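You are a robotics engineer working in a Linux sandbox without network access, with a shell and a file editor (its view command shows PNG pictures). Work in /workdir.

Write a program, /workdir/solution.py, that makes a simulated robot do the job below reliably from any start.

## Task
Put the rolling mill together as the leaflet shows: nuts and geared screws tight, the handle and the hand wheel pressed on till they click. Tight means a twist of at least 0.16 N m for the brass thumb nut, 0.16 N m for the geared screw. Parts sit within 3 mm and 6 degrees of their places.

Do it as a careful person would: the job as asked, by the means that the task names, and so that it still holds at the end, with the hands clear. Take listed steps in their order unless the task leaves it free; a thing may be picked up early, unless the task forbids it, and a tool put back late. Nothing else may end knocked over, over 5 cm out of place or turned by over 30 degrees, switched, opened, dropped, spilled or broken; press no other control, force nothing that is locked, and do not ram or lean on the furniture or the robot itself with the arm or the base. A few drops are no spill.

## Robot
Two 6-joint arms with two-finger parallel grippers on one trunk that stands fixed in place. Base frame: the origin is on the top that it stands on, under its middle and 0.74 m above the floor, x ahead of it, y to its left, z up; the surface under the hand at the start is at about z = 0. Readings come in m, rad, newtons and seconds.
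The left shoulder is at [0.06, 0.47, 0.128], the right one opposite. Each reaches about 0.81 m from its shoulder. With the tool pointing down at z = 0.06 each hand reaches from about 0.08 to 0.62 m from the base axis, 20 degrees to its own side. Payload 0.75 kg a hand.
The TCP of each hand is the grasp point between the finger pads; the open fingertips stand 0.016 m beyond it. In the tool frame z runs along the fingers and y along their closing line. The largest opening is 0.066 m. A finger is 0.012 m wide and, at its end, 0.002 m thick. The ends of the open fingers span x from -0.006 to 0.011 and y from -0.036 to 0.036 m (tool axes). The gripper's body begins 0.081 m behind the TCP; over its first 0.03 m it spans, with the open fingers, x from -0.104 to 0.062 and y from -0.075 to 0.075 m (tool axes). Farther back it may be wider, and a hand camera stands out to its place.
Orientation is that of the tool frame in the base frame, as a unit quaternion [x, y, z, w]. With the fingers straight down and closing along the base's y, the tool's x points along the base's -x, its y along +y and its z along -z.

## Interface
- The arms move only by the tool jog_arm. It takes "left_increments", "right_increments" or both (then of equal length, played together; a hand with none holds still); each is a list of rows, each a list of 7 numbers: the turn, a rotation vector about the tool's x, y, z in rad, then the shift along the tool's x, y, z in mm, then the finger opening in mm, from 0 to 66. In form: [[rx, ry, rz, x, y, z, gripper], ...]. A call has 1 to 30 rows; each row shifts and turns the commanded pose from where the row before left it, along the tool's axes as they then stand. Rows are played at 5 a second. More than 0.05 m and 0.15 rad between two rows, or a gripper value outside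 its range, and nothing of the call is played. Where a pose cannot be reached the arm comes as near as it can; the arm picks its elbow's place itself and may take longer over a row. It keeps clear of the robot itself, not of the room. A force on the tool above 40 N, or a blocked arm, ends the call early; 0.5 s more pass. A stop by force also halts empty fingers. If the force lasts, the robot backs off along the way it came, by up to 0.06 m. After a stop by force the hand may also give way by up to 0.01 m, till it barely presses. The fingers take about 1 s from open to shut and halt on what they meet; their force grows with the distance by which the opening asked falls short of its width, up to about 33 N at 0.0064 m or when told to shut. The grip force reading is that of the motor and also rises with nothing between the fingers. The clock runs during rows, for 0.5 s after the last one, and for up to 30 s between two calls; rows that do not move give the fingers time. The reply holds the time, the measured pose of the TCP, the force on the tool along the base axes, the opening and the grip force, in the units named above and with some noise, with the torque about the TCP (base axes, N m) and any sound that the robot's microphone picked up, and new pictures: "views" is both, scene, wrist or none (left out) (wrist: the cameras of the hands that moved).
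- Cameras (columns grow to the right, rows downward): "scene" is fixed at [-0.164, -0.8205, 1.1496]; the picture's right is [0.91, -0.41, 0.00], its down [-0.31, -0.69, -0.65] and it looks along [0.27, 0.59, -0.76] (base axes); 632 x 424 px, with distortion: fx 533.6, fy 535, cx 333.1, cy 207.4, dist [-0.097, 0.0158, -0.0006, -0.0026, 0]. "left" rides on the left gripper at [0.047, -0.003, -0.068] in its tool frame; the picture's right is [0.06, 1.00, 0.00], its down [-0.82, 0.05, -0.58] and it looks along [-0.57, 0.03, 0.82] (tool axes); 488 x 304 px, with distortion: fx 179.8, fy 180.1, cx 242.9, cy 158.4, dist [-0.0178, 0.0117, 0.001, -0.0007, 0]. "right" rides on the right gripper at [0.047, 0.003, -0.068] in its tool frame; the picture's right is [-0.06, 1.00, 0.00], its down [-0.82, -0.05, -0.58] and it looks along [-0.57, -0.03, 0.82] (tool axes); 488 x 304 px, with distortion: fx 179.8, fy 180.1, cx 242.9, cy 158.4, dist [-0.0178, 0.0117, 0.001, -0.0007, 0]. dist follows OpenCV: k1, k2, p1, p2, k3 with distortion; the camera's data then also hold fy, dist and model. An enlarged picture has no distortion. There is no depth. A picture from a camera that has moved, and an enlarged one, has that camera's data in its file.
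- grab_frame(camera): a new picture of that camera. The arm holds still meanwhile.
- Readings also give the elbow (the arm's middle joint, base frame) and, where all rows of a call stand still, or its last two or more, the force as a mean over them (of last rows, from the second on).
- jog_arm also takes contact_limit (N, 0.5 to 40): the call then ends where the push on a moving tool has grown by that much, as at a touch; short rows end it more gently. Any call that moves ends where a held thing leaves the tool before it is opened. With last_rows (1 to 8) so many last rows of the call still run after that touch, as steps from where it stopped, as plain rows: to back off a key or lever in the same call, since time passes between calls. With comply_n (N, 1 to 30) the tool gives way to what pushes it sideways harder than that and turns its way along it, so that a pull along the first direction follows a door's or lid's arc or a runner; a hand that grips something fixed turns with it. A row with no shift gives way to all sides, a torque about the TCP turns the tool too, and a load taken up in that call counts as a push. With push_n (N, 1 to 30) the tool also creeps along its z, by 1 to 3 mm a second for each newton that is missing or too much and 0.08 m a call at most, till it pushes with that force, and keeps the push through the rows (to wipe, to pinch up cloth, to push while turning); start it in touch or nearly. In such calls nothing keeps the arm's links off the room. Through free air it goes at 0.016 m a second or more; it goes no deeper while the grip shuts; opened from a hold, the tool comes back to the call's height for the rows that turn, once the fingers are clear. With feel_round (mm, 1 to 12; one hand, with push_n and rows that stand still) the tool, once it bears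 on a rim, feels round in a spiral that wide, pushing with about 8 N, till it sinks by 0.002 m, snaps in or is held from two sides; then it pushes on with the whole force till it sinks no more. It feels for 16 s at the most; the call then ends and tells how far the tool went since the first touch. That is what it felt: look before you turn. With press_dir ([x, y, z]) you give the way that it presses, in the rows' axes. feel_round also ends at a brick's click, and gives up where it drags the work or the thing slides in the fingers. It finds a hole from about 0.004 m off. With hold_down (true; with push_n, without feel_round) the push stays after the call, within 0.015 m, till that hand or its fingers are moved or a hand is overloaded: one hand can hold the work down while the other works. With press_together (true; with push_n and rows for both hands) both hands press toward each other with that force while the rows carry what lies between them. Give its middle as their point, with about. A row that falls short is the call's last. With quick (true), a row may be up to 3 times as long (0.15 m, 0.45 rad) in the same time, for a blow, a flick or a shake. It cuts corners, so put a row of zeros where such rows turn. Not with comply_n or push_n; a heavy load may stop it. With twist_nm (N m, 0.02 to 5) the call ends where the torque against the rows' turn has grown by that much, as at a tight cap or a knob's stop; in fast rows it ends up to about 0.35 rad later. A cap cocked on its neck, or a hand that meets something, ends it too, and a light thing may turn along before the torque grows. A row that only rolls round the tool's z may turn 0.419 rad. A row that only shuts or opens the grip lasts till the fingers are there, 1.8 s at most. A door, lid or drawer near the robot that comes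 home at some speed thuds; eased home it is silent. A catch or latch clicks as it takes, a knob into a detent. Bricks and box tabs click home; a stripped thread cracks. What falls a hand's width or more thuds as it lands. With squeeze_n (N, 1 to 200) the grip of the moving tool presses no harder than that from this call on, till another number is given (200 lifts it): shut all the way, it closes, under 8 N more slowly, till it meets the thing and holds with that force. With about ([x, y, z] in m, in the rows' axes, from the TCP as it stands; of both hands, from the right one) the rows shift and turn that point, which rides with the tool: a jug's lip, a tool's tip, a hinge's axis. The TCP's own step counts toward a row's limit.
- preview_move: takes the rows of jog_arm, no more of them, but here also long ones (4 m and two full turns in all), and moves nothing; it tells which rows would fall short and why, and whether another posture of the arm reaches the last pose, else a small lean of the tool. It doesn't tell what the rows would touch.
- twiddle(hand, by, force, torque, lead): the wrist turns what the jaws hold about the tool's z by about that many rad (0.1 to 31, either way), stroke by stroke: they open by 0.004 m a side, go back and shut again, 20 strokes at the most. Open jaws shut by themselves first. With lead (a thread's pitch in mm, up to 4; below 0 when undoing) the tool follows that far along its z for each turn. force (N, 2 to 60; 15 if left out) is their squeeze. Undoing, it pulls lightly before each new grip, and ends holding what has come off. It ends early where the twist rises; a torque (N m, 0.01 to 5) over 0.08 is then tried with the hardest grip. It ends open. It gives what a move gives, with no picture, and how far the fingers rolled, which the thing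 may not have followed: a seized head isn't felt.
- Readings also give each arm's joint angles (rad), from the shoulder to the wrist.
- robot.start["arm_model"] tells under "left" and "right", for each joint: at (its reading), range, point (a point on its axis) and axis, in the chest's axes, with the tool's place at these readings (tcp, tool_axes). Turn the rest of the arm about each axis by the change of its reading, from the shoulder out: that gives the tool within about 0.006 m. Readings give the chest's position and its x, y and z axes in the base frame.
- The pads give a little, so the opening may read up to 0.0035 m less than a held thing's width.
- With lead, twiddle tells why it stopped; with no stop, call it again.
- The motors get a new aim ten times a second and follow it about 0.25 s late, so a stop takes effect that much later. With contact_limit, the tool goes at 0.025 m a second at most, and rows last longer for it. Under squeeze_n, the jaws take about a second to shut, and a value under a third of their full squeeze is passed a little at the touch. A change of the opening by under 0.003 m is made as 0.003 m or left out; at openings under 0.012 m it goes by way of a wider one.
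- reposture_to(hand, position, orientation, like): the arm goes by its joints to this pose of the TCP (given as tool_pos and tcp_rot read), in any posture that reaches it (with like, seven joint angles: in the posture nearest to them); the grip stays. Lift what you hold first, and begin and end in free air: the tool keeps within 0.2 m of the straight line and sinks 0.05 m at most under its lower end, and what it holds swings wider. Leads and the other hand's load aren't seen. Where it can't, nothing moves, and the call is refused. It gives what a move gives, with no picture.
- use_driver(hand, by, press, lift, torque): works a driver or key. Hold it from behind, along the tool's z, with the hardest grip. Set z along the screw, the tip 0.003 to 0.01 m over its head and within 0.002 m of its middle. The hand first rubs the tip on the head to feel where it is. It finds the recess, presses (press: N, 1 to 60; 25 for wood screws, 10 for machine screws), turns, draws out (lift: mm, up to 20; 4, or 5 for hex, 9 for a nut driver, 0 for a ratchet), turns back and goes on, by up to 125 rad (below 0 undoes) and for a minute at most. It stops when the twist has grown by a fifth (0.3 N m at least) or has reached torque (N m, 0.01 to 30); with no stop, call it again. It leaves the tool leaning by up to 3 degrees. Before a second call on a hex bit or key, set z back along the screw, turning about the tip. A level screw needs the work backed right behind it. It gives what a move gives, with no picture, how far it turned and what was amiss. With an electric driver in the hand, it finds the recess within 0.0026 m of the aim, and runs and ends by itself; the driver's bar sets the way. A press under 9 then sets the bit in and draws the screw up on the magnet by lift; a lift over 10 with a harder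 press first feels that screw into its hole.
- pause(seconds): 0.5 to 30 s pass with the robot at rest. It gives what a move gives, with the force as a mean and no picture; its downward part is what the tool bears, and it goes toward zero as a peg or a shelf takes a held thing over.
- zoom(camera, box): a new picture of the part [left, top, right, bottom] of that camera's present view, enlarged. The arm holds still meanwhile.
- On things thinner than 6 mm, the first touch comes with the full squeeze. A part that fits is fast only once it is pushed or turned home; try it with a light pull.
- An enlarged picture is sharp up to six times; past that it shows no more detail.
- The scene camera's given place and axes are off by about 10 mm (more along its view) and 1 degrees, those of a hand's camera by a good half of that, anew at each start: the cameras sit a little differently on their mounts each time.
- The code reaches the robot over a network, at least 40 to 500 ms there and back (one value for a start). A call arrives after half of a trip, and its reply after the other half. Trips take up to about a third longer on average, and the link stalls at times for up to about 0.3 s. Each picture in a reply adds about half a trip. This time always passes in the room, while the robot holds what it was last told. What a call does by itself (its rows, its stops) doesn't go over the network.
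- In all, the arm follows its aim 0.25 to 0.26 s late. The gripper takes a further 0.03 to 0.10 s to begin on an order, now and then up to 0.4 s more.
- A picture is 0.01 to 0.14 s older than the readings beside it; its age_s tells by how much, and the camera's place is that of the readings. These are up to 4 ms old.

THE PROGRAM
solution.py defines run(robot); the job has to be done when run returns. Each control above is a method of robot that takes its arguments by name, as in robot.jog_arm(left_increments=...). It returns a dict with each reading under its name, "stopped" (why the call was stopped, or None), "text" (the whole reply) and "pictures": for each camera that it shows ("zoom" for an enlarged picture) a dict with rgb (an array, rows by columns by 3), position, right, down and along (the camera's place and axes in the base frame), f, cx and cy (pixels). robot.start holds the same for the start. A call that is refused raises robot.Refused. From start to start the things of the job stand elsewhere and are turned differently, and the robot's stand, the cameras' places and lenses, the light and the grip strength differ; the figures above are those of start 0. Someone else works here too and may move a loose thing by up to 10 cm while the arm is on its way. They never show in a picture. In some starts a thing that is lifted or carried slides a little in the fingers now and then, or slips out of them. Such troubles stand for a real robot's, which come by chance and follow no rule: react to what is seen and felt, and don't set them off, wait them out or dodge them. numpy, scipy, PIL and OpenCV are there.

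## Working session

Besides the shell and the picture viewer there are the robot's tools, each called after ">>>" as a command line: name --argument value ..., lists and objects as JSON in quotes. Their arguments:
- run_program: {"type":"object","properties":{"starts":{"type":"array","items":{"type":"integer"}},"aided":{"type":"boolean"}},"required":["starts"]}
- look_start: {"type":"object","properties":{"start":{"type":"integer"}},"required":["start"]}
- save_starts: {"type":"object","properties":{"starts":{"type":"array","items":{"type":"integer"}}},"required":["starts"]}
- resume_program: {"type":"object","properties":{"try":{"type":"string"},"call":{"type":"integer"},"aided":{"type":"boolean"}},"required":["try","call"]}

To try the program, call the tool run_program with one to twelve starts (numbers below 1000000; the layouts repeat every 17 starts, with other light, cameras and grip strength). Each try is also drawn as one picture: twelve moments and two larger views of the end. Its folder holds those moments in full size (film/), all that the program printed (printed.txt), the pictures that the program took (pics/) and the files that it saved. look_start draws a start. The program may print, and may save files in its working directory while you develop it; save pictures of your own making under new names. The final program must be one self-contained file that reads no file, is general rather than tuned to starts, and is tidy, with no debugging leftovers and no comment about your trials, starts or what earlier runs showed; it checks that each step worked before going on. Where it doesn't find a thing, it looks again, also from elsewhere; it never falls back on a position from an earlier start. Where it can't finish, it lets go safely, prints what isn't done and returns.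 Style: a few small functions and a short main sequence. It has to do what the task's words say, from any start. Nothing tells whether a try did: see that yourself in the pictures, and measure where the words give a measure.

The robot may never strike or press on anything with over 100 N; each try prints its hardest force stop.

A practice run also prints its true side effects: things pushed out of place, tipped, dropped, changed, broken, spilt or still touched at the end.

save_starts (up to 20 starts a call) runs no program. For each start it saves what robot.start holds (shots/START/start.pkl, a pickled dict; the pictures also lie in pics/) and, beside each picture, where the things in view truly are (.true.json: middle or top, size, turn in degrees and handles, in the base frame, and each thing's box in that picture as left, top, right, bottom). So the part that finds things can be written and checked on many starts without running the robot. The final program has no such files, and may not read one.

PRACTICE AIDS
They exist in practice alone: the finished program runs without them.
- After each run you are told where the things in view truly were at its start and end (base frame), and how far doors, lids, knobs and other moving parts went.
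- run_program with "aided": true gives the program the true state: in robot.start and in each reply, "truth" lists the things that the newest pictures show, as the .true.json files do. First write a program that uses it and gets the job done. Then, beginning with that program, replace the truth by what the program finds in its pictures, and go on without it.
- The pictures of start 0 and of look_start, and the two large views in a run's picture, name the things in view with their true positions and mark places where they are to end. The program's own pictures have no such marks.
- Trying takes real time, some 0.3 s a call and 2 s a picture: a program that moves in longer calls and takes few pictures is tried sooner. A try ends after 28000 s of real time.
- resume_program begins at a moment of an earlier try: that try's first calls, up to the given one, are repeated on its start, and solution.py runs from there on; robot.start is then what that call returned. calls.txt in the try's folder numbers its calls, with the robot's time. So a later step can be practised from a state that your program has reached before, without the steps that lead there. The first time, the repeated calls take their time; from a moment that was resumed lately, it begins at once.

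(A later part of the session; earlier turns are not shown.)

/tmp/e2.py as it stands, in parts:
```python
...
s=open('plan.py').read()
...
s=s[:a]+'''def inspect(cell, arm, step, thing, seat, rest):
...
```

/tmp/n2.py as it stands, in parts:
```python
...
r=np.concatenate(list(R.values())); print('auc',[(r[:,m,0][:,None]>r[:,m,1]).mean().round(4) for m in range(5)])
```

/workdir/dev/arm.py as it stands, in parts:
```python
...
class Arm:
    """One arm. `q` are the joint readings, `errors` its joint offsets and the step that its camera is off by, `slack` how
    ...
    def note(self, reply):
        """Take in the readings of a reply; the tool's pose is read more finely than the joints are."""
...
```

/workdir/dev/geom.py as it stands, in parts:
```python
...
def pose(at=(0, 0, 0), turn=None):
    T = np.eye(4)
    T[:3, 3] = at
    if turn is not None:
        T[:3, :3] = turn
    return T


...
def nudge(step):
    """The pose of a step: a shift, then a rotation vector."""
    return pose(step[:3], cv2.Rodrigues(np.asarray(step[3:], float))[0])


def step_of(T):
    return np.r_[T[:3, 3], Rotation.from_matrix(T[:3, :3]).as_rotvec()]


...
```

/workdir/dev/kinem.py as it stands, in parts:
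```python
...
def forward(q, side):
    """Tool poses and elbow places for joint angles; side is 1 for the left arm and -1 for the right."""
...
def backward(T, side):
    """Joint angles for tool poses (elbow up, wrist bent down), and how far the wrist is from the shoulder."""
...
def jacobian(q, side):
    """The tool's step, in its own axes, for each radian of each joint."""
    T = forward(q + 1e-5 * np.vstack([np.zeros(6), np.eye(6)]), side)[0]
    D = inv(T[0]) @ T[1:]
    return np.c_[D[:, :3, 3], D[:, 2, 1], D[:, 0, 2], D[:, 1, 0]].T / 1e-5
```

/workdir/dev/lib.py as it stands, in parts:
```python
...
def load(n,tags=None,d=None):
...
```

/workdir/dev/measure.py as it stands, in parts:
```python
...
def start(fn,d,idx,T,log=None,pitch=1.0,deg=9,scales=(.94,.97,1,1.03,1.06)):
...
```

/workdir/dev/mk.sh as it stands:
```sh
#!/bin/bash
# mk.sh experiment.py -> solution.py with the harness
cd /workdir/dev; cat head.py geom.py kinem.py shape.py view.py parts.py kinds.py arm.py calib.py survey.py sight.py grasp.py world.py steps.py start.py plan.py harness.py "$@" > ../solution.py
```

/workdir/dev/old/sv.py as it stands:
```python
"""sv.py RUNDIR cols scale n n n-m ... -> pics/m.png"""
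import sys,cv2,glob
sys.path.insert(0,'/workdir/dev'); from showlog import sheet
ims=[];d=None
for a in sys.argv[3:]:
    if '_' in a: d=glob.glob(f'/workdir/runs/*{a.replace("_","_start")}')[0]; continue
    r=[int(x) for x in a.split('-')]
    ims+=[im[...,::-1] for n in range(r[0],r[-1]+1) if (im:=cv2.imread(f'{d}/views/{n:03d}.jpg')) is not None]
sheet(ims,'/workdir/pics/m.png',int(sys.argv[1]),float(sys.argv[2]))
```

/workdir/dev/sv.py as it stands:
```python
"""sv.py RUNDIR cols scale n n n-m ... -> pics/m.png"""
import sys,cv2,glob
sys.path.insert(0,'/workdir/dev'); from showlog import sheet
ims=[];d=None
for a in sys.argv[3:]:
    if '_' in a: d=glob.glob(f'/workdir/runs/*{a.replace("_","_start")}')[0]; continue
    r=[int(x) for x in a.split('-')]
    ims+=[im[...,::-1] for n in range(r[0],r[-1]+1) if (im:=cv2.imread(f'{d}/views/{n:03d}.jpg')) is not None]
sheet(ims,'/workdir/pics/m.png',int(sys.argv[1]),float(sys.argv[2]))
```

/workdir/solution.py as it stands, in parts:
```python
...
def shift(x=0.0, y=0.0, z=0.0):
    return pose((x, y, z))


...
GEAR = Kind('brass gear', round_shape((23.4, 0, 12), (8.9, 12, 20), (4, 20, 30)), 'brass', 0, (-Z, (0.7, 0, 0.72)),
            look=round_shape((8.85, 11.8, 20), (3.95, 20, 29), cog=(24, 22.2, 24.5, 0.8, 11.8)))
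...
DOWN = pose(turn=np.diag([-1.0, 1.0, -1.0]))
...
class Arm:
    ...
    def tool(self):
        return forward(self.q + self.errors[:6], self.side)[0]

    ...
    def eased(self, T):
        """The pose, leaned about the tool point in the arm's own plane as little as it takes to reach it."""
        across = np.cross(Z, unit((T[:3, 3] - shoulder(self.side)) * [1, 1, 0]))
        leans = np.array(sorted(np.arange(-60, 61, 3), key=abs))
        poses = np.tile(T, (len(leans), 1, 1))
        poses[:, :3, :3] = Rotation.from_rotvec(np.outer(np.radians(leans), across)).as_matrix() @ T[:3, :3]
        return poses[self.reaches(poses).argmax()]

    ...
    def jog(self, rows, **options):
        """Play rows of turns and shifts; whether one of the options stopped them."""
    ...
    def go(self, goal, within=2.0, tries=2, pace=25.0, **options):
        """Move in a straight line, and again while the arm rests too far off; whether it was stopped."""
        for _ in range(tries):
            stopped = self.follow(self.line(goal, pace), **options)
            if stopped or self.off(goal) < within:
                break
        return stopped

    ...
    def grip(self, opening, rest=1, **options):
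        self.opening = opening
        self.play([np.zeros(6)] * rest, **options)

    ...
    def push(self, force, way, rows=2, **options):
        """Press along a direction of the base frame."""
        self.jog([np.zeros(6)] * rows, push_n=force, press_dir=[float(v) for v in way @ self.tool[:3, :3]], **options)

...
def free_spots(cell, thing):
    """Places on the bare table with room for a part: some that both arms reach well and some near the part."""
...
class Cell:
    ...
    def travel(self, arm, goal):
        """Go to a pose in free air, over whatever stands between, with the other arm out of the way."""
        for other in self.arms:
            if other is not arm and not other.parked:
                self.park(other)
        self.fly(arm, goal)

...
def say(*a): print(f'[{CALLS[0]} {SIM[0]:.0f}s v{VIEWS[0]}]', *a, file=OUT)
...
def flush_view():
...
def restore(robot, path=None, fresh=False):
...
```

```bash
cd /workdir/dev; cat sag4.py jg.py
```

```text
from lib import *
import collections
from plot import panel
D=pickle.load(open('/tmp/D.pkl','rb'))
cnt=collections.Counter(d['seg'] for d in D); D=[d for d in D if cnt[d['seg']]>=8]; keys=sorted({d['seg'] for d in D}); K=len(keys)
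A=[];b=[];free=[]
for d in D:
    T,el=forward(d['q'],d['side']); w=T[:3,3]-HAND*T[:3,2]; sh=shoulder(d['side']); u=unit((w-sh)*[1,1,0]); F=np.zeros((6,9)); J=d['J']
    F[1,0]=(w-sh)@u/1000; F[1,1]=(el-sh)@u/1000; F[1,2]=T[:3,2]@u; F[2,3]=(w-el)@u/1000; F[2,4]=T[:3,2]@u
    ax=T[:3,:3]@J[3:]; F[3,5]=ax[:,3]@np.cross(T[:3,2],-Z); F[4,6]=ax[:,4]@np.cross(T[:3,2],-Z)
    Ad=np.zeros((6,6)); Ti=inv(T)@d['anchor']; Ad[:3,:3]=Ad[3:,3:]=Ti[:3,:3]; Ad[:3,3:]=np.cross(Ti[:3,3],Ti[:3,:3],axis=0)
    O=np.zeros((6,6*K)); k=keys.index(d['seg']); O[:,6*k:6*k+6]=np.linalg.solve(J,Ad)
    cs=d['cs']; s=np.zeros(6)
    for a,c in zip(cs,cs[1:]): s=np.clip(s+(c-a)/np.array([3,10,6,3,4,4])*1000,-1,1)
    moved=(np.abs(d['q']-d['q0'])>.002)&(np.abs(s)>.99); d['s']=s; d['moved']=moved
    F[1,7]=s[1]*F[1,0]; F[2,8]=s[2]*F[2,3]
    A.append(np.c_[F,np.diag(s),O]); b.append(d['e']); free.append(moved)
A=np.array(A);b=np.array(b); free=np.array(free); W=free*1.+.02
for it in range(5):
    x=np.linalg.lstsq((A*W[...,None]).reshape(-1,A.shape[2]),(b*W).ravel(),rcond=None)[0]; res=b-A@x; W=(free+.02)/np.sqrt(1+(res/.002)**2)
print('grav',1000*x[:9],'band',1000*x[9:15]); print('res mad',[round(1480*np.median(abs(res[free[:,j],j])),1) for j in range(6)],free.sum(0))
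for k,key in enumerate(keys):
    m=np.array([d['seg']==key for d in D]); d=D[m.argmax()]; S=np.array([d['s'] for d in D])[m]*free[m]
    db=(res[m]*S).sum(0)/(S*S).sum(0); rr=res[m]-db*S
    if m.sum()>25: print(d['run'],d['side'],m.sum(),'band+',1000*db,'res',np.array([1480*np.median(abs(rr[free[m][:,j],j])) for j in range(6)]))
# residual against size of the move
dq=np.array([d['q']-d['q0'] for d in D]); S=np.array([d['s'] for d in D])
for j in range(5):
    print(j,[f'{1000*np.mean((res*S)[m,j]):.1f}/{1000*np.std((res*S)[m,j]):.1f}' for lo,hi in ((.002,.005),(.005,.015),(.015,.05),(.05,.2),(.2,3)) if (m:=free[:,j]&(abs(dq[:,j])>lo)&(abs(dq[:,j])<hi)).any()])
"""jg.py run_start arm first last: the calls"""
from lib import *
f=open(glob.glob(f'/workdir/runs/*{sys.argv[1].replace("_","_start")}/jogs.pkl')[0],'rb'); a=sys.argv[2]; R0=None
np.set_printoptions(precision=2,suppress=True,linewidth=220)
while True:
    try: n,name,k,r=pickle.load(f)
    except EOFError: break
    if int(sys.argv[3])<=n<=int(sys.argv[4]):
        R=Rotation.from_quat(r[a+'_tcp_rot']); R0=R0 or R; rows=np.array(k.get(a+'_increments',[[0]*7]))
        print(n,len(rows),{x:y for x,y in k.items() if 'incr' not in x and x!='press_dir'},(1000*np.array(r[a+'_tool_pos'])).round(1),np.degrees((R*R0.inv()).as_rotvec()).round(1),'F',r[a+'_ft_force'],'T',r[a+'_wrist_torque'],'q',np.array(r[a+'_joint angles'])[[0,1,3,4,5,6]].round(3),r[a+'_grip_width'],r.get('heard',''))
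```

```bash
cd /workdir/runs; for n in 20 21 22 25 26 27 29 31 33; do echo "== $n"; sed -n '/STEP 19/,$p' 023_start$n/out.txt | grep -E "pressed|jog_arm s" | cut -c1-150 | sed 's/^[^]]*\]//' ; done | grep -v "stops so far: [0-9]*, the hardest at [0-9]* N$"
```

```text
== 20
   pressed 12 [312.87 -62.84  60.76] [ -4.1 -15.8   1.4] False
   pressed 16 [313.68 -62.23  60.35] [ -5.5 -19.1   2. ] False
   pressed 20 [316.68 -61.51  54.76] [ -7.5 -25.1   1.5] True
== 21
    > jog_arm stopped in row 5 (right hand): the force on the tool changed by as much as was asked; the commanded pose now lies on the
   pressed 12 [ 335.71 -114.91   62.52] [ -6.2 -18.3   4.3] False
   pressed 16 [ 336.39 -114.63   62.48] [ -7.4 -19.4   5.1] False
   pressed 20 [ 337.1  -114.32   62.43] [ -9.9 -21.9   7.5] False
   pressed 24 [ 337.48 -114.04   62.4 ] [-11.9 -26.2   9.8] False
   pressed 28 [ 338.76 -113.6    63.1 ] [-11.1 -31.2  13.3] False
   pressed 30 [ 338.85 -113.78   62.17] [-4.4 -7.6  4.9] True
== 22
   pressed 12 [304.83 -68.99  69.77] [ -2.8 -14.8   0.4] False
   pressed 16 [308.14 -68.48  68.39] [ -4.2 -20.9   2. ] False
   pressed 20 [308.8  -68.36  67.98] [ -5.1 -21.1   3. ] False
   pressed 24 [309.63 -68.3   67.56] [ -5.5 -24.5   4.6] False
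   pressed 28 [310.32 -68.12  66.91] [ -8.6 -29.6   5.6] False
   pressed 30 [310.64 -68.1   66.75] [-10.7 -33.4   7.3] False
   pressed 12 [301.35 -71.42  57.74] [ -4.3 -15.6   0.5] False
   pressed 16 [301.92 -70.78  55.9 ] [ -6.4 -18.3   1.4] False
   pressed 20 [302.17 -70.06  53.23] [ -9.1 -25.2   1.9] True
== 25
   pressed 12 [314.95 -95.93  66.8 ] [ -0.7 -13.1   2.4] False
   pressed 16 [318.08 -95.26  65.62] [ -2.  -18.8   4.3] False
   pressed 20 [318.65 -95.23  65.65] [ -5.6 -24.    7.1] False
   pressed 24 [318.94 -95.16  65.38] [ -8.3 -28.6  10.1] False
   pressed 28 [319.23 -94.62  64.99] [ -8.9 -30.9   9.1] True
== 26
   pressed 12 [322.54 -56.39  61.15] [ -3.6 -14.9   3.4] False
   pressed 16 [325.84 -55.83  61.16] [ -3.8 -19.6   4.3] True
== 27
   pressed 12 [337.47 -44.53  61.14] [ -5.3 -14.8   3.3] False
   pressed 16 [339.63 -43.91  60.79] [ -6.  -18.9   5.1] True
== 29
   pressed 12 [306.44 -58.01  61.22] [ -3.6 -14.8   3.2] False
   pressed 16 [310.01 -56.8   61.59] [ -4.6 -20.    7.7] True
== 31
   pressed 12 [307.4  -63.63  60.85] [ -4.7 -14.3   3.9] False
   pressed 16 [308.47 -62.84  60.89] [ -3.9 -16.8   5.9] True
== 33
   pressed 12 [315.52 -84.51  63.38] [ -2.5 -14.6   2.2] False
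   pressed 16 [317.28 -83.81  63.25] [ -4.7 -19.4   4.1] False
   pressed 20 [320.01 -83.67  63.31] [ -5.5 -20.5   7.7] True
```

```bash
cd /workdir/dev; cat > stiff.py <<'E'
from lib import *
A=[]
for d in sorted(glob.glob('/workdir/runs/023_start*')):
    f=open(d+'/jogs.pkl','rb'); prev=None
    while True:
        try: n,name,k,r=pickle.load(f)
        except EOFError: break
        for a,side in (('left',1),('right',-1)):
            rows=k.get(a+'_increments')
            if rows is None or prev is None or r['stopped'] or set(k)-{a+'_increments','contact_limit'}: continue
            T=functools.reduce(lambda T,w:T@nudge(np.r_[w[3:6],w[:3]]),rows,np.eye(4)); s=step_of(T)
            if np.linalg.norm(s[:3])>25 or np.linalg.norm(s[3:])>.06 or np.linalg.norm(s[:3])<1: continue
            st=[]
            for x in (prev,r):
                arm=Arm.__new__(Arm); arm.name,arm.side,arm.clicked=a,side,False; arm.note(x); P=forward(arm.q,side)[0]; J=jacobian(arm.q,side)
                w=np.r_[np.array(x[a+'_ft_force'])@P[:3,:3]/1000,np.array(x[a+'_wrist_torque'])@P[:3,:3]]
                st.append((arm.q,J,J.T@w,P))
            dc=backward(st[0][3]@T,side)[0]-st[0][0]
            A.append((dc-(st[1][0]-st[0][0]),st[1][2]-st[0][2]))
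        prev=r
A=np.array(A); print(len(A))
for j in range(6):
    e,t=A[:,0,j],A[:,1,j]; w=np.ones(len(e))
    for _ in range(10):
        K=(w*e*t).sum()/(w*e*e).sum(); K2=(w*t*t).sum()/(w*e*t).sum(); res=t-K*e; w=1/(1+(res/np.median(abs(res))/3)**2)
    print(j,'K',round(K,1),round(K2,1),'std e',e.std().round(4),'std t',t.std().round(3),'res',np.median(abs(res)).round(3))
E
python stiff.py
```

```text
1837
0 K -14.0 -986.2 std e 0.0028 std t 0.391 res 0.25
1 K -10.5 -250.2 std e 0.0144 std t 1.34 res 0.446
2 K -87.5 -229.1 std e 0.0088 std t 1.441 res 0.641
3 K -4.7 -276.6 std e 0.0036 std t 0.163 res 0.099
4 K 6.6 1131.0 std e 0.0081 std t 1.006 res 0.427
5 K -0.5 -81.1 std e 0.005 std t 0.037 res 0.022
```

```bash
cd /workdir/dev; cp ../solution.py old/sol023.py; cat > x5.py <<'E'

def run(robot):
    try:
        cell = restore(robot, ('022', 'start'), True)
        arm = cell.arms[1]
        spot = free_spots(cell, [t for t in cell.things if t.kind is GEAR][0])[0]
        T = arm.eased(shift(*spot, 60) @ DOWN)
        cell.travel(arm, T); arm.grip(0.0)
        arm.go(shift(z=-43) @ T, touching=True, pace=6)
        say('at', arm.tool[:3, 3], arm.force)
        for k in range(12):
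            if arm.force[2] < 24: arm.jog([[0, 0, 0, 0, 0, 1.5], np.zeros(6), np.zeros(6)])
            say('down', arm.tool[:3, 3], arm.force)
        for axis, size in ((3, 3), (4, 3), (0, 0.012), (1, 0.012)):
            for s in (1, 1, 1, -1, -1, -1, -1, -1, -1, 1, 1, 1):
                arm.jog([np.eye(6)[axis] * size * s, np.zeros(6), np.zeros(6)])
                say(axis, s, arm.tool[:3, 3], arm.force, arm.reply['right_wrist_torque'])
        say('push'); arm.push(20, -Z, 8, comply_n=2); say(arm.tool[:3, 3], arm.force)
        arm.go(shift(z=60) @ arm.tool)
    except Exception:
        import traceback; say(traceback.format_exc()[-900:]); flush_view()
E
./mk.sh x5.py
```

```text
(no output)
```

>>> run_program --starts '[0]'

```text
start 0: the program ran to its end; ended at 104 s after 63 calls; force stops 0; side effects: none; picture: runs/024_start0/film.png
truly, at the start (base frame, m): mill frame middle [0.279, 0.048, 0.073], turned -95.0 degrees; short bronze bearing middle [0.15, 0.169, 0.011], turned 75.0 degrees; tall bronze bearing middle [0.424, -0.039, 0.018], turned -80.0 degrees; black pressure block middle [0.142, 0.228, 0.009], turned -108.0 degrees; short bronze bearing middle [0.188, 0.521, 0.011], turned 25.0 degrees; tall bronze bearing middle [0.406, 0.106, 0.018], turned 41.0 degrees; black pressure block middle [0.522, 0.302, 0.009], turned 99.0 degrees; plain roller middle [0.383, 0.304, 0.032], turned -180.0 degrees; grooved roller middle [0.445, 0.317, 0.032], turned -180.0 degrees; gear guard middle [0.276, 0.413, 0.058], turned -90.0 degrees; feed table middle [0.374, -0.431, 0.033], turned -95.0 degrees; red bridge middle [0.432, -0.157, 0.03], turned -90.0 degrees; mill washer middle [0.281, -0.197, 0.018], turned -90.0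 degrees; mill washer middle [0.239, -0.197, 0.018], turned -90.0 degrees; brass gear middle [0.142, -0.237, 0.015], turned 160.0 degrees; brass thumb nut middle [0.276, -0.239, 0.016], turned -83.0 degrees
truly, at the end (base frame, m): mill frame middle [0.279, 0.048, 0.073], turned -95.0 degrees; short bronze bearing middle [0.15, 0.169, 0.011], turned 75.0 degrees; tall bronze bearing middle [0.424, -0.039, 0.018], turned -80.0 degrees; black pressure block middle [0.142, 0.228, 0.009], turned -108.0 degrees; short bronze bearing middle [0.188, 0.521, 0.011], turned 25.0 degrees; tall bronze bearing middle [0.406, 0.106, 0.018], turned 41.0 degrees; black pressure block middle [0.522, 0.302, 0.009], turned 99.0 degrees; plain roller middle [0.383, 0.304, 0.032], turned -180.0 degrees; grooved roller middle [0.445, 0.317, 0.032], turned -180.0 degrees; gear guard middle [0.276, 0.413, 0.058], turned -90.0 degrees; feed table middle [0.374, -0.431, 0.033], turned -95.0 degrees; red bridge middle [0.432, -0.157, 0.03], turned -90.0 degrees; mill washer middle [0.281, -0.197, 0.018], turned -90.0 degrees; mill washer middle [0.239, -0.197, 0.018], turned -90.0 degrees; brass gear middle [0.142, -0.237, 0.015], turned 160.0 degrees; brass thumb nut middle [0.276, -0.239, 0.016], turned -83.0 degrees
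```

```bash
cd /workdir/dev; cut -c1-150 ../runs/024_start0/out.txt | sed 's/^[^]]*\]//' | awk 'NR<=15 || NR%2==0'; cat > stiff2.py <<'E'
from lib import *
f=open('/workdir/runs/024_start0/jogs.pkl','rb'); a,side='right',-1; C=None; A=[]
while True:
    try: n,name,k,r=pickle.load(f)
    except EOFError: break
    rows=k.get(a+'_increments')
    if rows is None or 'push_n' in k: continue
    arm=Arm.__new__(Arm); arm.name,arm.side,arm.clicked=a,side,False; arm.note(r); P=forward(arm.q,side)[0]; J=jacobian(arm.q,side)
    if C is None:
        s0=pickle.load(open('/workdir/shots/0/start.pkl','rb')); C=pose(1000*np.array(s0[a+'_tool_pos']),Rotation.from_quat(s0[a+'_tcp_rot']).as_matrix())
    C=functools.reduce(lambda T,w:T@nudge(np.r_[w[3:6],w[:3]]),rows,C)
    w=np.r_[np.array(r[a+'_ft_force'])@P[:3,:3]/1000,np.array(r[a+'_wrist_torque'])@P[:3,:3]]
    if len(rows)==3: A.append((backward(C,side)[0]-arm.q,J.T@w))
A=np.array(A)[:-1]
for j in range(6):
    e,t=A[:,0,j],A[:,1,j]; p=np.polyfit(e,t,1); print(j,p,'std e',e.std().round(4),'std t',t.std().round(3),'res',(t-np.polyval(p,e)).std().round(3))
E
python stiff2.py
```

```text
 at [109.68  -0.14  17.44] [0.4 0.1 9.1]
 down [109.68  -0.17  17.42] [ 0.1 -2.5 13.8]
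 down [109.69  -0.12  17.42] [-1.  -3.8 15.9]
 down [109.69  -0.14  17.42] [-0.4 -5.3 17. ]
 down [109.69  -0.11  17.53] [-1.8 -5.8 17.9]
 down [109.7   -0.14  17.48] [-1.  -6.3 18.1]
 down [109.6   -0.29  17.5 ] [-2.2 -9.8 22.1]
 down [109.6   -0.24  17.52] [ -2.  -12.4  25.7]
 down [109.6   -0.24  17.52] [ -2.  -12.4  25.7]
 down [109.6   -0.24  17.52] [ -2.  -12.4  25.7]
 down [109.6   -0.24  17.52] [ -2.  -12.4  25.7]
 down [109.6   -0.24  17.52] [ -2.  -12.4  25.7]
 down [109.6   -0.24  17.52] [ -2.  -12.4  25.7]
 3 1 [109.61  -0.26  17.5 ] [-1.3 -9.8 24. ] [-0.34, 0.22, 0.08]
 3 1 [109.6   -0.26  17.49] [ 0.5 -6.7 21.5] [-0.27, 0.24, 0.08]
 3 1 [109.53  -0.22  17.56] [ 2.1 -5.3 22.4] [-0.28, 0.22, 0.09]
 3 -1 [109.56  -0.3   17.56] [ -1.5 -10.3  19.8] [-0.05, 0.13, 0.06]
 3 -1 [109.63  -0.3   17.49] [ -2.5 -12.1  21.8] [-0.12, 0.13, -0.01]
 3 -1 [109.72  -0.2   17.43] [ -3.9 -15.   22.9] [-0.13, 0.02, -0.08]
 3 1 [109.7   -0.26  17.44] [ -3.  -14.   26.2] [-0.23, 0.05, -0.02]
 4 1 [109.69  -0.15  17.52] [ -1.2 -17.8  23.3] [-0.19, 0.05, 0.03]
 4 1 [109.72   0.17  17.48] [ -2.8 -24.7  26. ] [-0.25, 0.07, -0.01]
 4 -1 [109.67   0.09  17.47] [ -1.4 -15.3  26.5] [-0.38, 0.11, 0.02]
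 4 -1 [109.55  -0.35  17.48] [-0.9 -3.3 21.5] [-0.19, 0.17, 0.02]
 4 -1 [109.54  -0.63  17.51] [-0.6  4.8 17.3] [-0.1, 0.13, -0.02]
 4 1 [109.57  -0.44  17.54] [-1.3 -8.4 20.4] [0.01, 0.15, 0.0]
 0 1 [109.67  -0.03  17.44] [ -2.  -13.2  21.6] [-0.11, 0.07, -0.02]
 0 1 [109.63   0.26  17.5 ] [ -1.4 -12.1  22. ] [-0.07, 0.1, -0.06]
 0 -1 [109.67   0.09  17.43] [ -1.4 -10.5  25.6] [-0.27, 0.18, -0.02]
 0 -1 [109.64  -0.25  17.47] [ -1.3 -10.8  24.6] [-0.33, 0.09, 0.01]
 0 -1 [109.66  -0.62  17.5 ] [ -2.7 -13.6  26.7] [-0.39, 0.1, 0.03]
 0 1 [109.61  -0.41  17.45] [ -2.8 -12.2  20.9] [-0.11, 0.17, 0.05]
 1 1 [109.65  -0.16  17.5 ] [ -1.6 -11.6  21. ] [-0.06, 0.02, 0.01]
 1 1 [110.14  -0.18  17.47] [ -2.8 -10.8  21.7] [-0.13, -0.04, 0.0]
 1 -1 [109.89  -0.04  17.48] [ -1.6 -14.4  21.5] [-0.07, 0.03, -0.05]
 1 -1 [109.54  -0.01  17.57] [ -1.5 -13.9  21.6] [-0.13, 0.27, 0.06]
 1 -1 [109.22   0.26  17.46] [ -1.5 -13.1  28.5] [-0.36, 0.35, 0.06]
 1 1 [109.49   0.26  17.34] [ -0.2 -14.6  23.6] [-0.1, 0.2, 0.1]
 push
 [109.66   0.03  17.18] [-0.8 -3.2 22.5]
0 [-57.05   0.11] std e 0.0051 std t 0.405 res 0.283
1 [-56.94  -7.44] std e 0.006 std t 1.114 res 1.06
2 [-147.31   -1.01] std e 0.0069 std t 1.274 res 0.767
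3 [-7.78  0.19] std e 0.0033 std t 0.16 res 0.158
4 [-76.99   0.83] std e 0.0086 std t 1.049 res 0.813
5 [-4.3  -0.04] std e 0.0054 std t 0.042 res 0.034
```

```bash
cd /workdir/runs; for n in 23 26 31 20; do echo "== $n"; sed -n '/STEP 18/,/STEP 19/p' 023_start$n/out.txt | grep -v -E "guesses|checkpoint|cpu|STEP|jog_arm *$|stops so far: [0-9]*, the hardest at [0-9]* N$" | cut -c1-170 | sed 's/^[^]]*\]//'; done; cd ../dev; python jg.py 024_0 right 61 63
```

```text
== 23
 PLAN handle [ 149. -195.    9.] right 7.3 w 17 tilt 15 75 drop 4.5 direct
   identify handle ('handle', 0.92, array([0.71, 0.01, 0.47]), 90)
   at part 0.8 [ 0.7 -0.3  0.7  0.   0.4  0.4] [0.  0.2 1.7]
   gripped 16.7 of 17 force 33.4
   in hand True 0.74 16.7 [ 0.1 -0.1  1.   0.2 -0.1 -0.4]
   look (True, True) mill 0.73 [-0.5  0.3 -1.1  0.   0.7 -1. ] load 0.76 [-0.   0.1  0.  -0.1  0.3  1.2] [-2.19 -2.21 21.44]
   near [ 0.03 -0.17 19.7 ] 0.52
   near [ 2.17 -0.61 10.85] 0.35
   near [ 0.56 -0.15  9.42] 0.46
   sink [ 0.47 -0.03  4.77] to 3 [-0.3 -0.1  4.9]
   inspect 0.76 [ 0.49 -0.1  -0.21] [-1.1  2.1 -4.9]
   over left True 0.86 [ 0.8  1.9 -0.2 -0.7 -4.6 -3.4]
   pressed 12 [296.1   31.97 213.7 ] [ 1.2 -2.6 15.3] False
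   pressed 16 [295.88  32.36 213.64] [ 1.4 -3.3 18. ] False
    > jog_arm heard: snap
   pressed 20 [296.1   32.77 212.91] [ 0.7 -0.9 23.1] True
   inspect 0.44 [ 0.3   0.27 -0.83] [-1.6 -1.6 -3. ]
== 26
 PLAN handle [ 377. -382.    9.] right 10.2 w 11.8 tilt 1 90 drop 4.5 direct
   identify handle ('handle', 0.94, array([-0.05,  1.17,  0.01]), 91)
   at part 0.93 [-0.3  0.2  0.3  0.1 -0.  -0.2] [ 0.8 -0.4 -2. ]
   gripped 10.9 of 11.8 force 32.5
   in hand True 0.94 10.9 [ 1.1 -0.2 -0.2  0.3 -0.5 -1.4]
   look (True, True) mill 0.67 [ 0.1 -0.4  1.3  0.   0.1  0.3] load 0.93 [ 0.2 -0.4  0.   0.2  0.2 -0.3] [ 0.94  0.88 18.28]
   near [ 0.74  0.3  10.08] 0.28
   sink [-1.06  0.54 10.13] to 3 [-0.9 -2.1  6.9]
   short True 0.9 [ 0.1 -0.1  0.   0.1  0.1 -0.1] [-0.98  0.43 10.14]
    > jog_arm the right tool went since the first touch: [-0.0013, -0.0047, -0.0091] stopped in row 2 (right hand): it sank and bears again, or is held fr
   felt [ 2.84 -1.65  1.23] [-0.4 -0.6  0.1]
   relaxed [ 2.84 -1.65  1.23] [-0.2 -0.4 -0.2]
   inspect 0.89 [ 0.06 -0.72 -0.41] [-4.1 -2.2  0.3]
   over left True 0.81 [-1.2  2.1  0.1  3.8  2.2  3.4]
   pressed 12 [315.03  43.2  214.69] [ 2.4 -3.8 12.6] False
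   pressed 16 [314.96  43.96 214.87] [ 1.1 -3.3 17.8] False
    > jog_arm heard: snap
   pressed 20 [314.86  43.66 213.99] [ 0.5 -3.2 21.5] True
   wide look 0.71
   inspect 0.86 [ 0.09 -0.16  0.6 ] [ 1.7 -0.2  4.4]
== 31
 PLAN handle [ 270. -374.   14.] right 8.5 w 17 tilt 45 75 drop 4.5 direct
   identify handle ('handle', 0.92, array([-0.45,  2.33,  0.54]), 119)
   at part 0.89 [ 1.2  1.1 -0.1 -0.3  0.1 -0.2] [ 3.2 -1.1  8.4]
   gripped 17.0 of 17 force 33.1
   in hand True 0.76 17.0 [ 0.6  0.  -0.2 -0.1 -3.1  0.7]
   look (True, True) mill 0.75 [-0.2 -1.3  0.3 -0.1 -0.1  0.2] load 0.79 [-0.3  0.1 -0.   0.7  0.7 -0.6] [-0.4  -0.81 19.99]
   near [-0.03 -0.05 10.49] 0.31
   sink [-0.82  0.81  3.66] to 3 [-0.4 -0.7  4.9]
   inspect 0.83 [ 0.14 -0.66 -0.09] [4.5 2.2 0.9]
   over left True 0.91 [ 1.4 -3.3  0.  -3.5 -0.8  2.6]
   pressed 12 [300.07  37.01 213.98] [ 1.6 -3.3 13. ] False
   pressed 16 [299.98  37.   213.96] [ 1.8 -1.6 16.8] False
   pressed 20 [299.79  37.18 213.68] [ 0.  -0.1 23. ] False
    > jog_arm heard: snap
   pressed 24 [299.59  37.31 212.93] [ 0.   0.9 26.5] True
   wide look 0.66
   inspect 0.81 [-0.07 -0.52  1.32] [0.7 1.5 2.9]
== 20
 PLAN handle [ 260. -265.   24.] right 1.3 w 17 tilt 22 22 drop 4.5 direct
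   identify handle ('handle', 0.91, array([1.65, 0.55, 0.17]), 1)
   at part 0.82 [-0.  -0.1 -0.3  0.3  0.  -0.1] [ 0.3 -0.1 -2.6]
   gripped 16.5 of 17 force 29.4
   in hand True 0.77 16.5 [ 1.2  0.1 -0.2  0.3 -0.4 -0.1]
   look (True, True) mill 0.5 [-0.8 -1.1 -0.1 -0.5  0.5 -0.1] load 0.73 [ 0.5  0.5 -0.5  1.5 -0.4  0.1] [-2.49 -1.11 24.89]
   near [-0.17  0.28 21.47] 0.19
   near [ 0.58  0.08 11.1 ] 0.23
   sink [ 0.13  0.2  11.06] to 3 [1.8 3.7 7.1]
   short True 0.74 [ 0.5 -0.4 -0.5 -0.8 -0.5  0. ] [-0.38  0.56 10.62]
    > jog_arm the right tool went since the first touch: [-0.0009, 0.0023, -0.0088] stopped in row 2 (right hand): it sank and bears again, or is held fro
   felt [-3.14 -0.16  1.89] [-0.7 -0.6  2. ]
   relaxed [-3.18 -0.3   1.93] [-0.1  1.6  1.5]
   inspect 0.8 [ 0.19 -0.33  1.51] [ 1.4  0.8 -1.7]
   over left True 0.79 [ 1.7 -0.7 -0.4 -0.8 -1.2  0.7]
   pressed 12 [305.11  38.61 215.13] [ 2.4 -4.  13.4] False
   pressed 16 [304.93  38.85 215.17] [ 1.7 -3.1 17.7] False
    > jog_arm heard: snap
   pressed 20 [305.13  38.98 214.  ] [ 0.6 -0.6 21.4] True
   inspect 0.87 [ 0.06 -0.31 -0.11] [-1.5  0.3 -1.2]
61 8 {'push_n': 20, 'comply_n': 2} [110.4   3.2  16.5] [0. 0. 0.] F [-0.8, -3.2, 22.5] T [-0.18, 0.11, 0.09] q [ 1.48  0.53  1.52 -0.03  1.05  1.4 ] 0.0 
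62 6 {} [110.7  -4.3  55.5] [-2.5  0.1 -0.5] F [-1.5, 0.5, -1.8] T [0.09, -0.04, 0.01] q [ 1.47  0.48  1.47 -0.03  1.2   1.4 ] 0.0 
63 4 {} [111.8   5.2  76.9] [ 0.  -0.1 -0.5] F [-0.2, -0.1, -1.7] T [0.1, -0.07, 0.01] q [ 1.47  0.46  1.44 -0.03  1.21  1.4 ] 0.0 
```

```bash
cd /workdir/runs; sed -n '/STEP 4/,$p' 023_start28/out.txt | cut -c1-250 | head -30; cd ../dev; python sv.py 3 0.6 023_28 77-82
```

```text
[178 376s v75] STEP 4
[178 376s v75] PLAN tall bearing [591. 293.  18.] left 1.0 w 44 tilt 15 15 drop 0.0 [110.  60.   0.]
[182 396s v76]   identify tall bearing ('tall bearing', 0.97, array([ 0.29, -1.34, -0.51]), 180)
[187 406s v77]   at part 0.95 [ 0.8  0.4 -0.4 -0.3  0.   0. ] [-3.5  1.6 -1.6]
[188 407s v77]   gripped 43.6 of 44 force 30.1
[190 411s v78]   in hand True 1.0 43.6 [-0.  -0.   1.2  0.1 -0.1  0.1]
[191 414s v78]    > jog_arm stopped in row 6 (left hand): the held thing left the tool; the commanded pose is now the measured one
[191 414s v78] MISHAP the tall bearing slipped out of the fingers [593. 306. 233.]
[197 428s v80] odd tall bearing [([462.0, 237.0, 34.0], 0.54, 76), ([661.0, 304.0, 24.0], 0.47, 92), ([661.0, 304.0, 24.0], 0.47, 88), ([463.0, 314.0, 28.0], 0.46, 28), ([463.0, 330.0, 27.0], 0.46, 60)]
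[197 428s v80] search 0 []
[201 456s v82] odd tall bearing [([462.0, 237.0, 34.0], 0.49, 76), ([661.0, 305.0, 24.0], 0.46, 92), ([462.0, 235.0, 37.0], 0.43, 54), ([464.0, 233.0, 35.0], 0.42, 53), ([465.0, 233.0, 35.0], 0.41, 54)]
[201 456s v82] search 1 []
[250 570s v106] tilted brass gear [ 370. -296.   24.] 0.74 0.72 4
[250 570s v106] odd tall bearing [([261.0, 447.0, 26.0], 0.5, 84), ([441.0, -344.0, 20.0], 0.49, 90), ([304.0, 437.0, 26.0], 0.46, 87), ([226.0, 435.0, 33.0], 0.45, 87), ([229.0, 434.0, 27.0], 0.44, 87)]
[250 570s v106] odd pressure block [([400.0, 477.0, 15.0], 0.86, 21), ([400.0, 477.0, 16.0], 0.86, 22), ([400.0, 477.0, 16.0], 0.85, 21), ([400.0, 477.0, 15.0], 0.84, 19), ([400.0, 477.0, 15.0], 0.83, 19)]
[250 570s v106] survey 1 [('grooved roller', [443.0, 331.0, 32.0], np.float64(0.8), 91), ('hand wheel', [259.0, -321.0, 37.0], np.float64(0.82), 89), ('geared screw', [346.0, -223.0, 37.0], np.float64(0.81), 1), ('washer', [280.0, -215.0, 18.0], np.f
[298 691s v129] tilted pressure block [403. 481.   9.] 0.73 0.87 19
[298 691s v129] odd tall bearing [([223.0, 438.0, 32.0], 0.5, 88), ([309.0, 437.0, 34.0], 0.48, 77), ([226.0, 437.0, 27.0], 0.49, 101), ([224.0, 201.0, 29.0], 0.47, 93), ([225.0, 437.0, 33.0], 0.38, 72)]
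[298 691s v129] survey 2 [('grooved roller', [443.0, 331.0, 32.0], np.float64(0.82), 91), ('hand wheel', [260.0, -321.0, 37.0], np.float64(0.79), 90), ('geared screw', [347.0, -223.0, 38.0], np.float64(0.8), 0), ('washer', [239.0, -215.0, 18.0], np.f
[298 691s v129] none known
[298 691s v129] FAILED 4
[300 726s v129] END 0 0
```

View /workdir/pics/m.png

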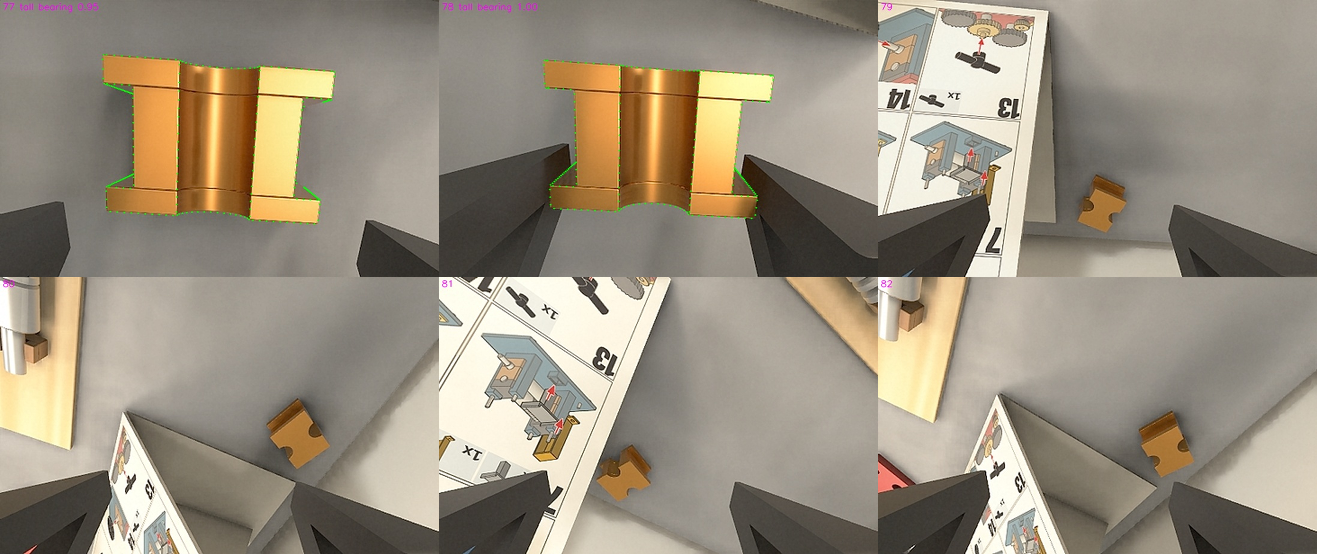

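```bash
cd /workdir/dev; cat st2.py t16.py; python st2.py 023 | cut -c1-200 | head -50
```

```text
import re,sys,glob,numpy as np
for d in sorted(glob.glob(f'/workdir/runs/{sys.argv[1]}_start*')):
    if not glob.glob(d+'/out.txt'): continue
    n=d.split('/')[-1]; kind=None
    for l in open(d+'/out.txt'):
        m=re.search(r'PLAN ([a-z ]+) \[',l)
        if m: kind=m.group(1)
        m=re.search(r'(in hand) (\w+) (\S+) \S+ \[([^\]]*)\]',l) or re.search(r'(look) \(\w+, (\w+)\).*load (\S+) \[([^\]]*)\]',l)
        if m:
            v=np.array(m.group(4).split(),float)
            if np.linalg.norm(v[:3])>2.6 or np.linalg.norm(v[3:])>4.5 or m.group(2)=='False': print(n,l.split(']')[0].split()[-1],kind,m.group(1),m.group(2),m.group(3),v)
        if 'slipped' in l: print(n,l.strip())
"""t16.py run start ...: find_fixtures and find_parts on the overview of a run"""
from lib import *
run=sys.argv[1]
for n in map(int,sys.argv[2:]):
    ks=sorted(int(os.path.basename(f)[:3]) for f in glob.glob(f'/workdir/runs/{run}_start{n}/views/*.pkl'))
    V=[loadview(f'{run}_{n}',k) for k in ks]
    last=max(k for k,v in enumerate(V) if round(v.f)!=320); O=V[last+1:]
    c=[t for t in truth(n) if 'frame' in t['name']][0]['centre']; v=V[last]
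    poses=[inv(v.camera)@shift(1000*c[0],1000*c[1])@spin(Z,h) for h in range(0,360,4)]
    fits=[v.fit(FRAME.shape,s,spread(10,3),[v.arm.fingers()]) for _,s in match(v,FRAME.shape,poses,30,[v.arm.fingers()],scale=2)[:10]]
    seen,_,share=max(fits,key=lambda f:f[2]); frame=Thing(FRAME,flattened(v.camera@seen))
    t=time.time(); fx,wall=find_fixtures(O,frame)
    print(n,len(O),round(share,2),[(f.kind.name,f.pose[:2,3].round().tolist(),round(f.share,2)) for f in fx],wall,round(time.time()-t),flush=True)
    if os.environ.get('P'):
        known=[Thing(ROBOT,np.eye(4)),Thing(WALL,shift(y=wall)),frame]+fx; t=time.time()
        found=find_parts(O,[k for k in PARTS for _ in range(k.count)],known,fx[:2],())
        pickle.dump([(f.kind.name,f.pose,f.share,f.evidence) for f in found],open(f'/tmp/det/{n}_0.pkl','wb'))
        tr=np.array([1000*np.array(x['centre']) for x in truth(n)])
        print('  parts',len(found),round(time.time()-t),[(f.kind.name,round(f.share,2),round(np.linalg.norm(tr-f.middle,axis=1).min())) for f in found if f.share<0.62 or np.linalg.norm(tr-f.middle,axis=1).min()>9],flush=True)
023_start20 v171 thumb nut in hand True 0.85 [ 0.1 -0.9  0.7 -6.   0.3  0. ]
023_start22 v214 thumb nut in hand True 0.7 [ 0.1  2.2  0.6  6.1  0.2 -0. ]
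023_start26 [93 165s v41] MISHAP the short bearing slipped out of the fingers [209. 124.  65.]
023_start26 v75 tall bearing look True 0.9 [-0.   1.5 -2.4  1.3  0.   0.1]
023_start26 [277 582s v109] MISHAP the pressure block slipped out of the fingers [283. 531.  51.]
023_start26 v144 bridge look True 0.98 [ 0.2  0.  -5.6  0.  -0.2  1. ]
023_start28 [191 414s v78] MISHAP the tall bearing slipped out of the fingers [593. 306. 233.]
023_start29 v62 short bearing in hand True 0.96 [-0.1 -0.9 -3.9  0.9  0.3 -0.1]
023_start29 v143 bridge in hand True 0.94 [ 0.6  0.1 -2.9  0.2  0.1 -0. ]
023_start29 [369 716s v143] SLIP the bridge slipped out of the fingers [321.43 267.92  37.3 ]
023_start29 [369 716s v143] MISHAP the bridge slipped out of the fingers [ 576. -263.  191.]
023_start29 v193 geared screw look True 0.64 [ 0.7 16.7  2.  21.3 -1.  -0.2]
023_start29 v215 geared screw look True 0.83 [-0.3  0.3 -3.3  0.2  0.3  0. ]
023_start31 [266 557s v109] SLIP the pressure block slipped out of the fingers [-198.08  170.46   90.64]
023_start31 [266 557s v109] MISHAP the pressure block slipped out of the fingers [467. 190. 209.]
023_start31 v190 geared screw look True 0.77 [ 0.4  1.4 -4.8  0.9 -0.4  0. ]
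023_start33 v188 geared screw look True 0.8 [-0.   0.9 -4.3  0.6 -0.  -0. ]
023_start33 v205 handle in hand True 0.8 [-0.1 -3.7  1.8 -2.3  1.1 -0.1]
```

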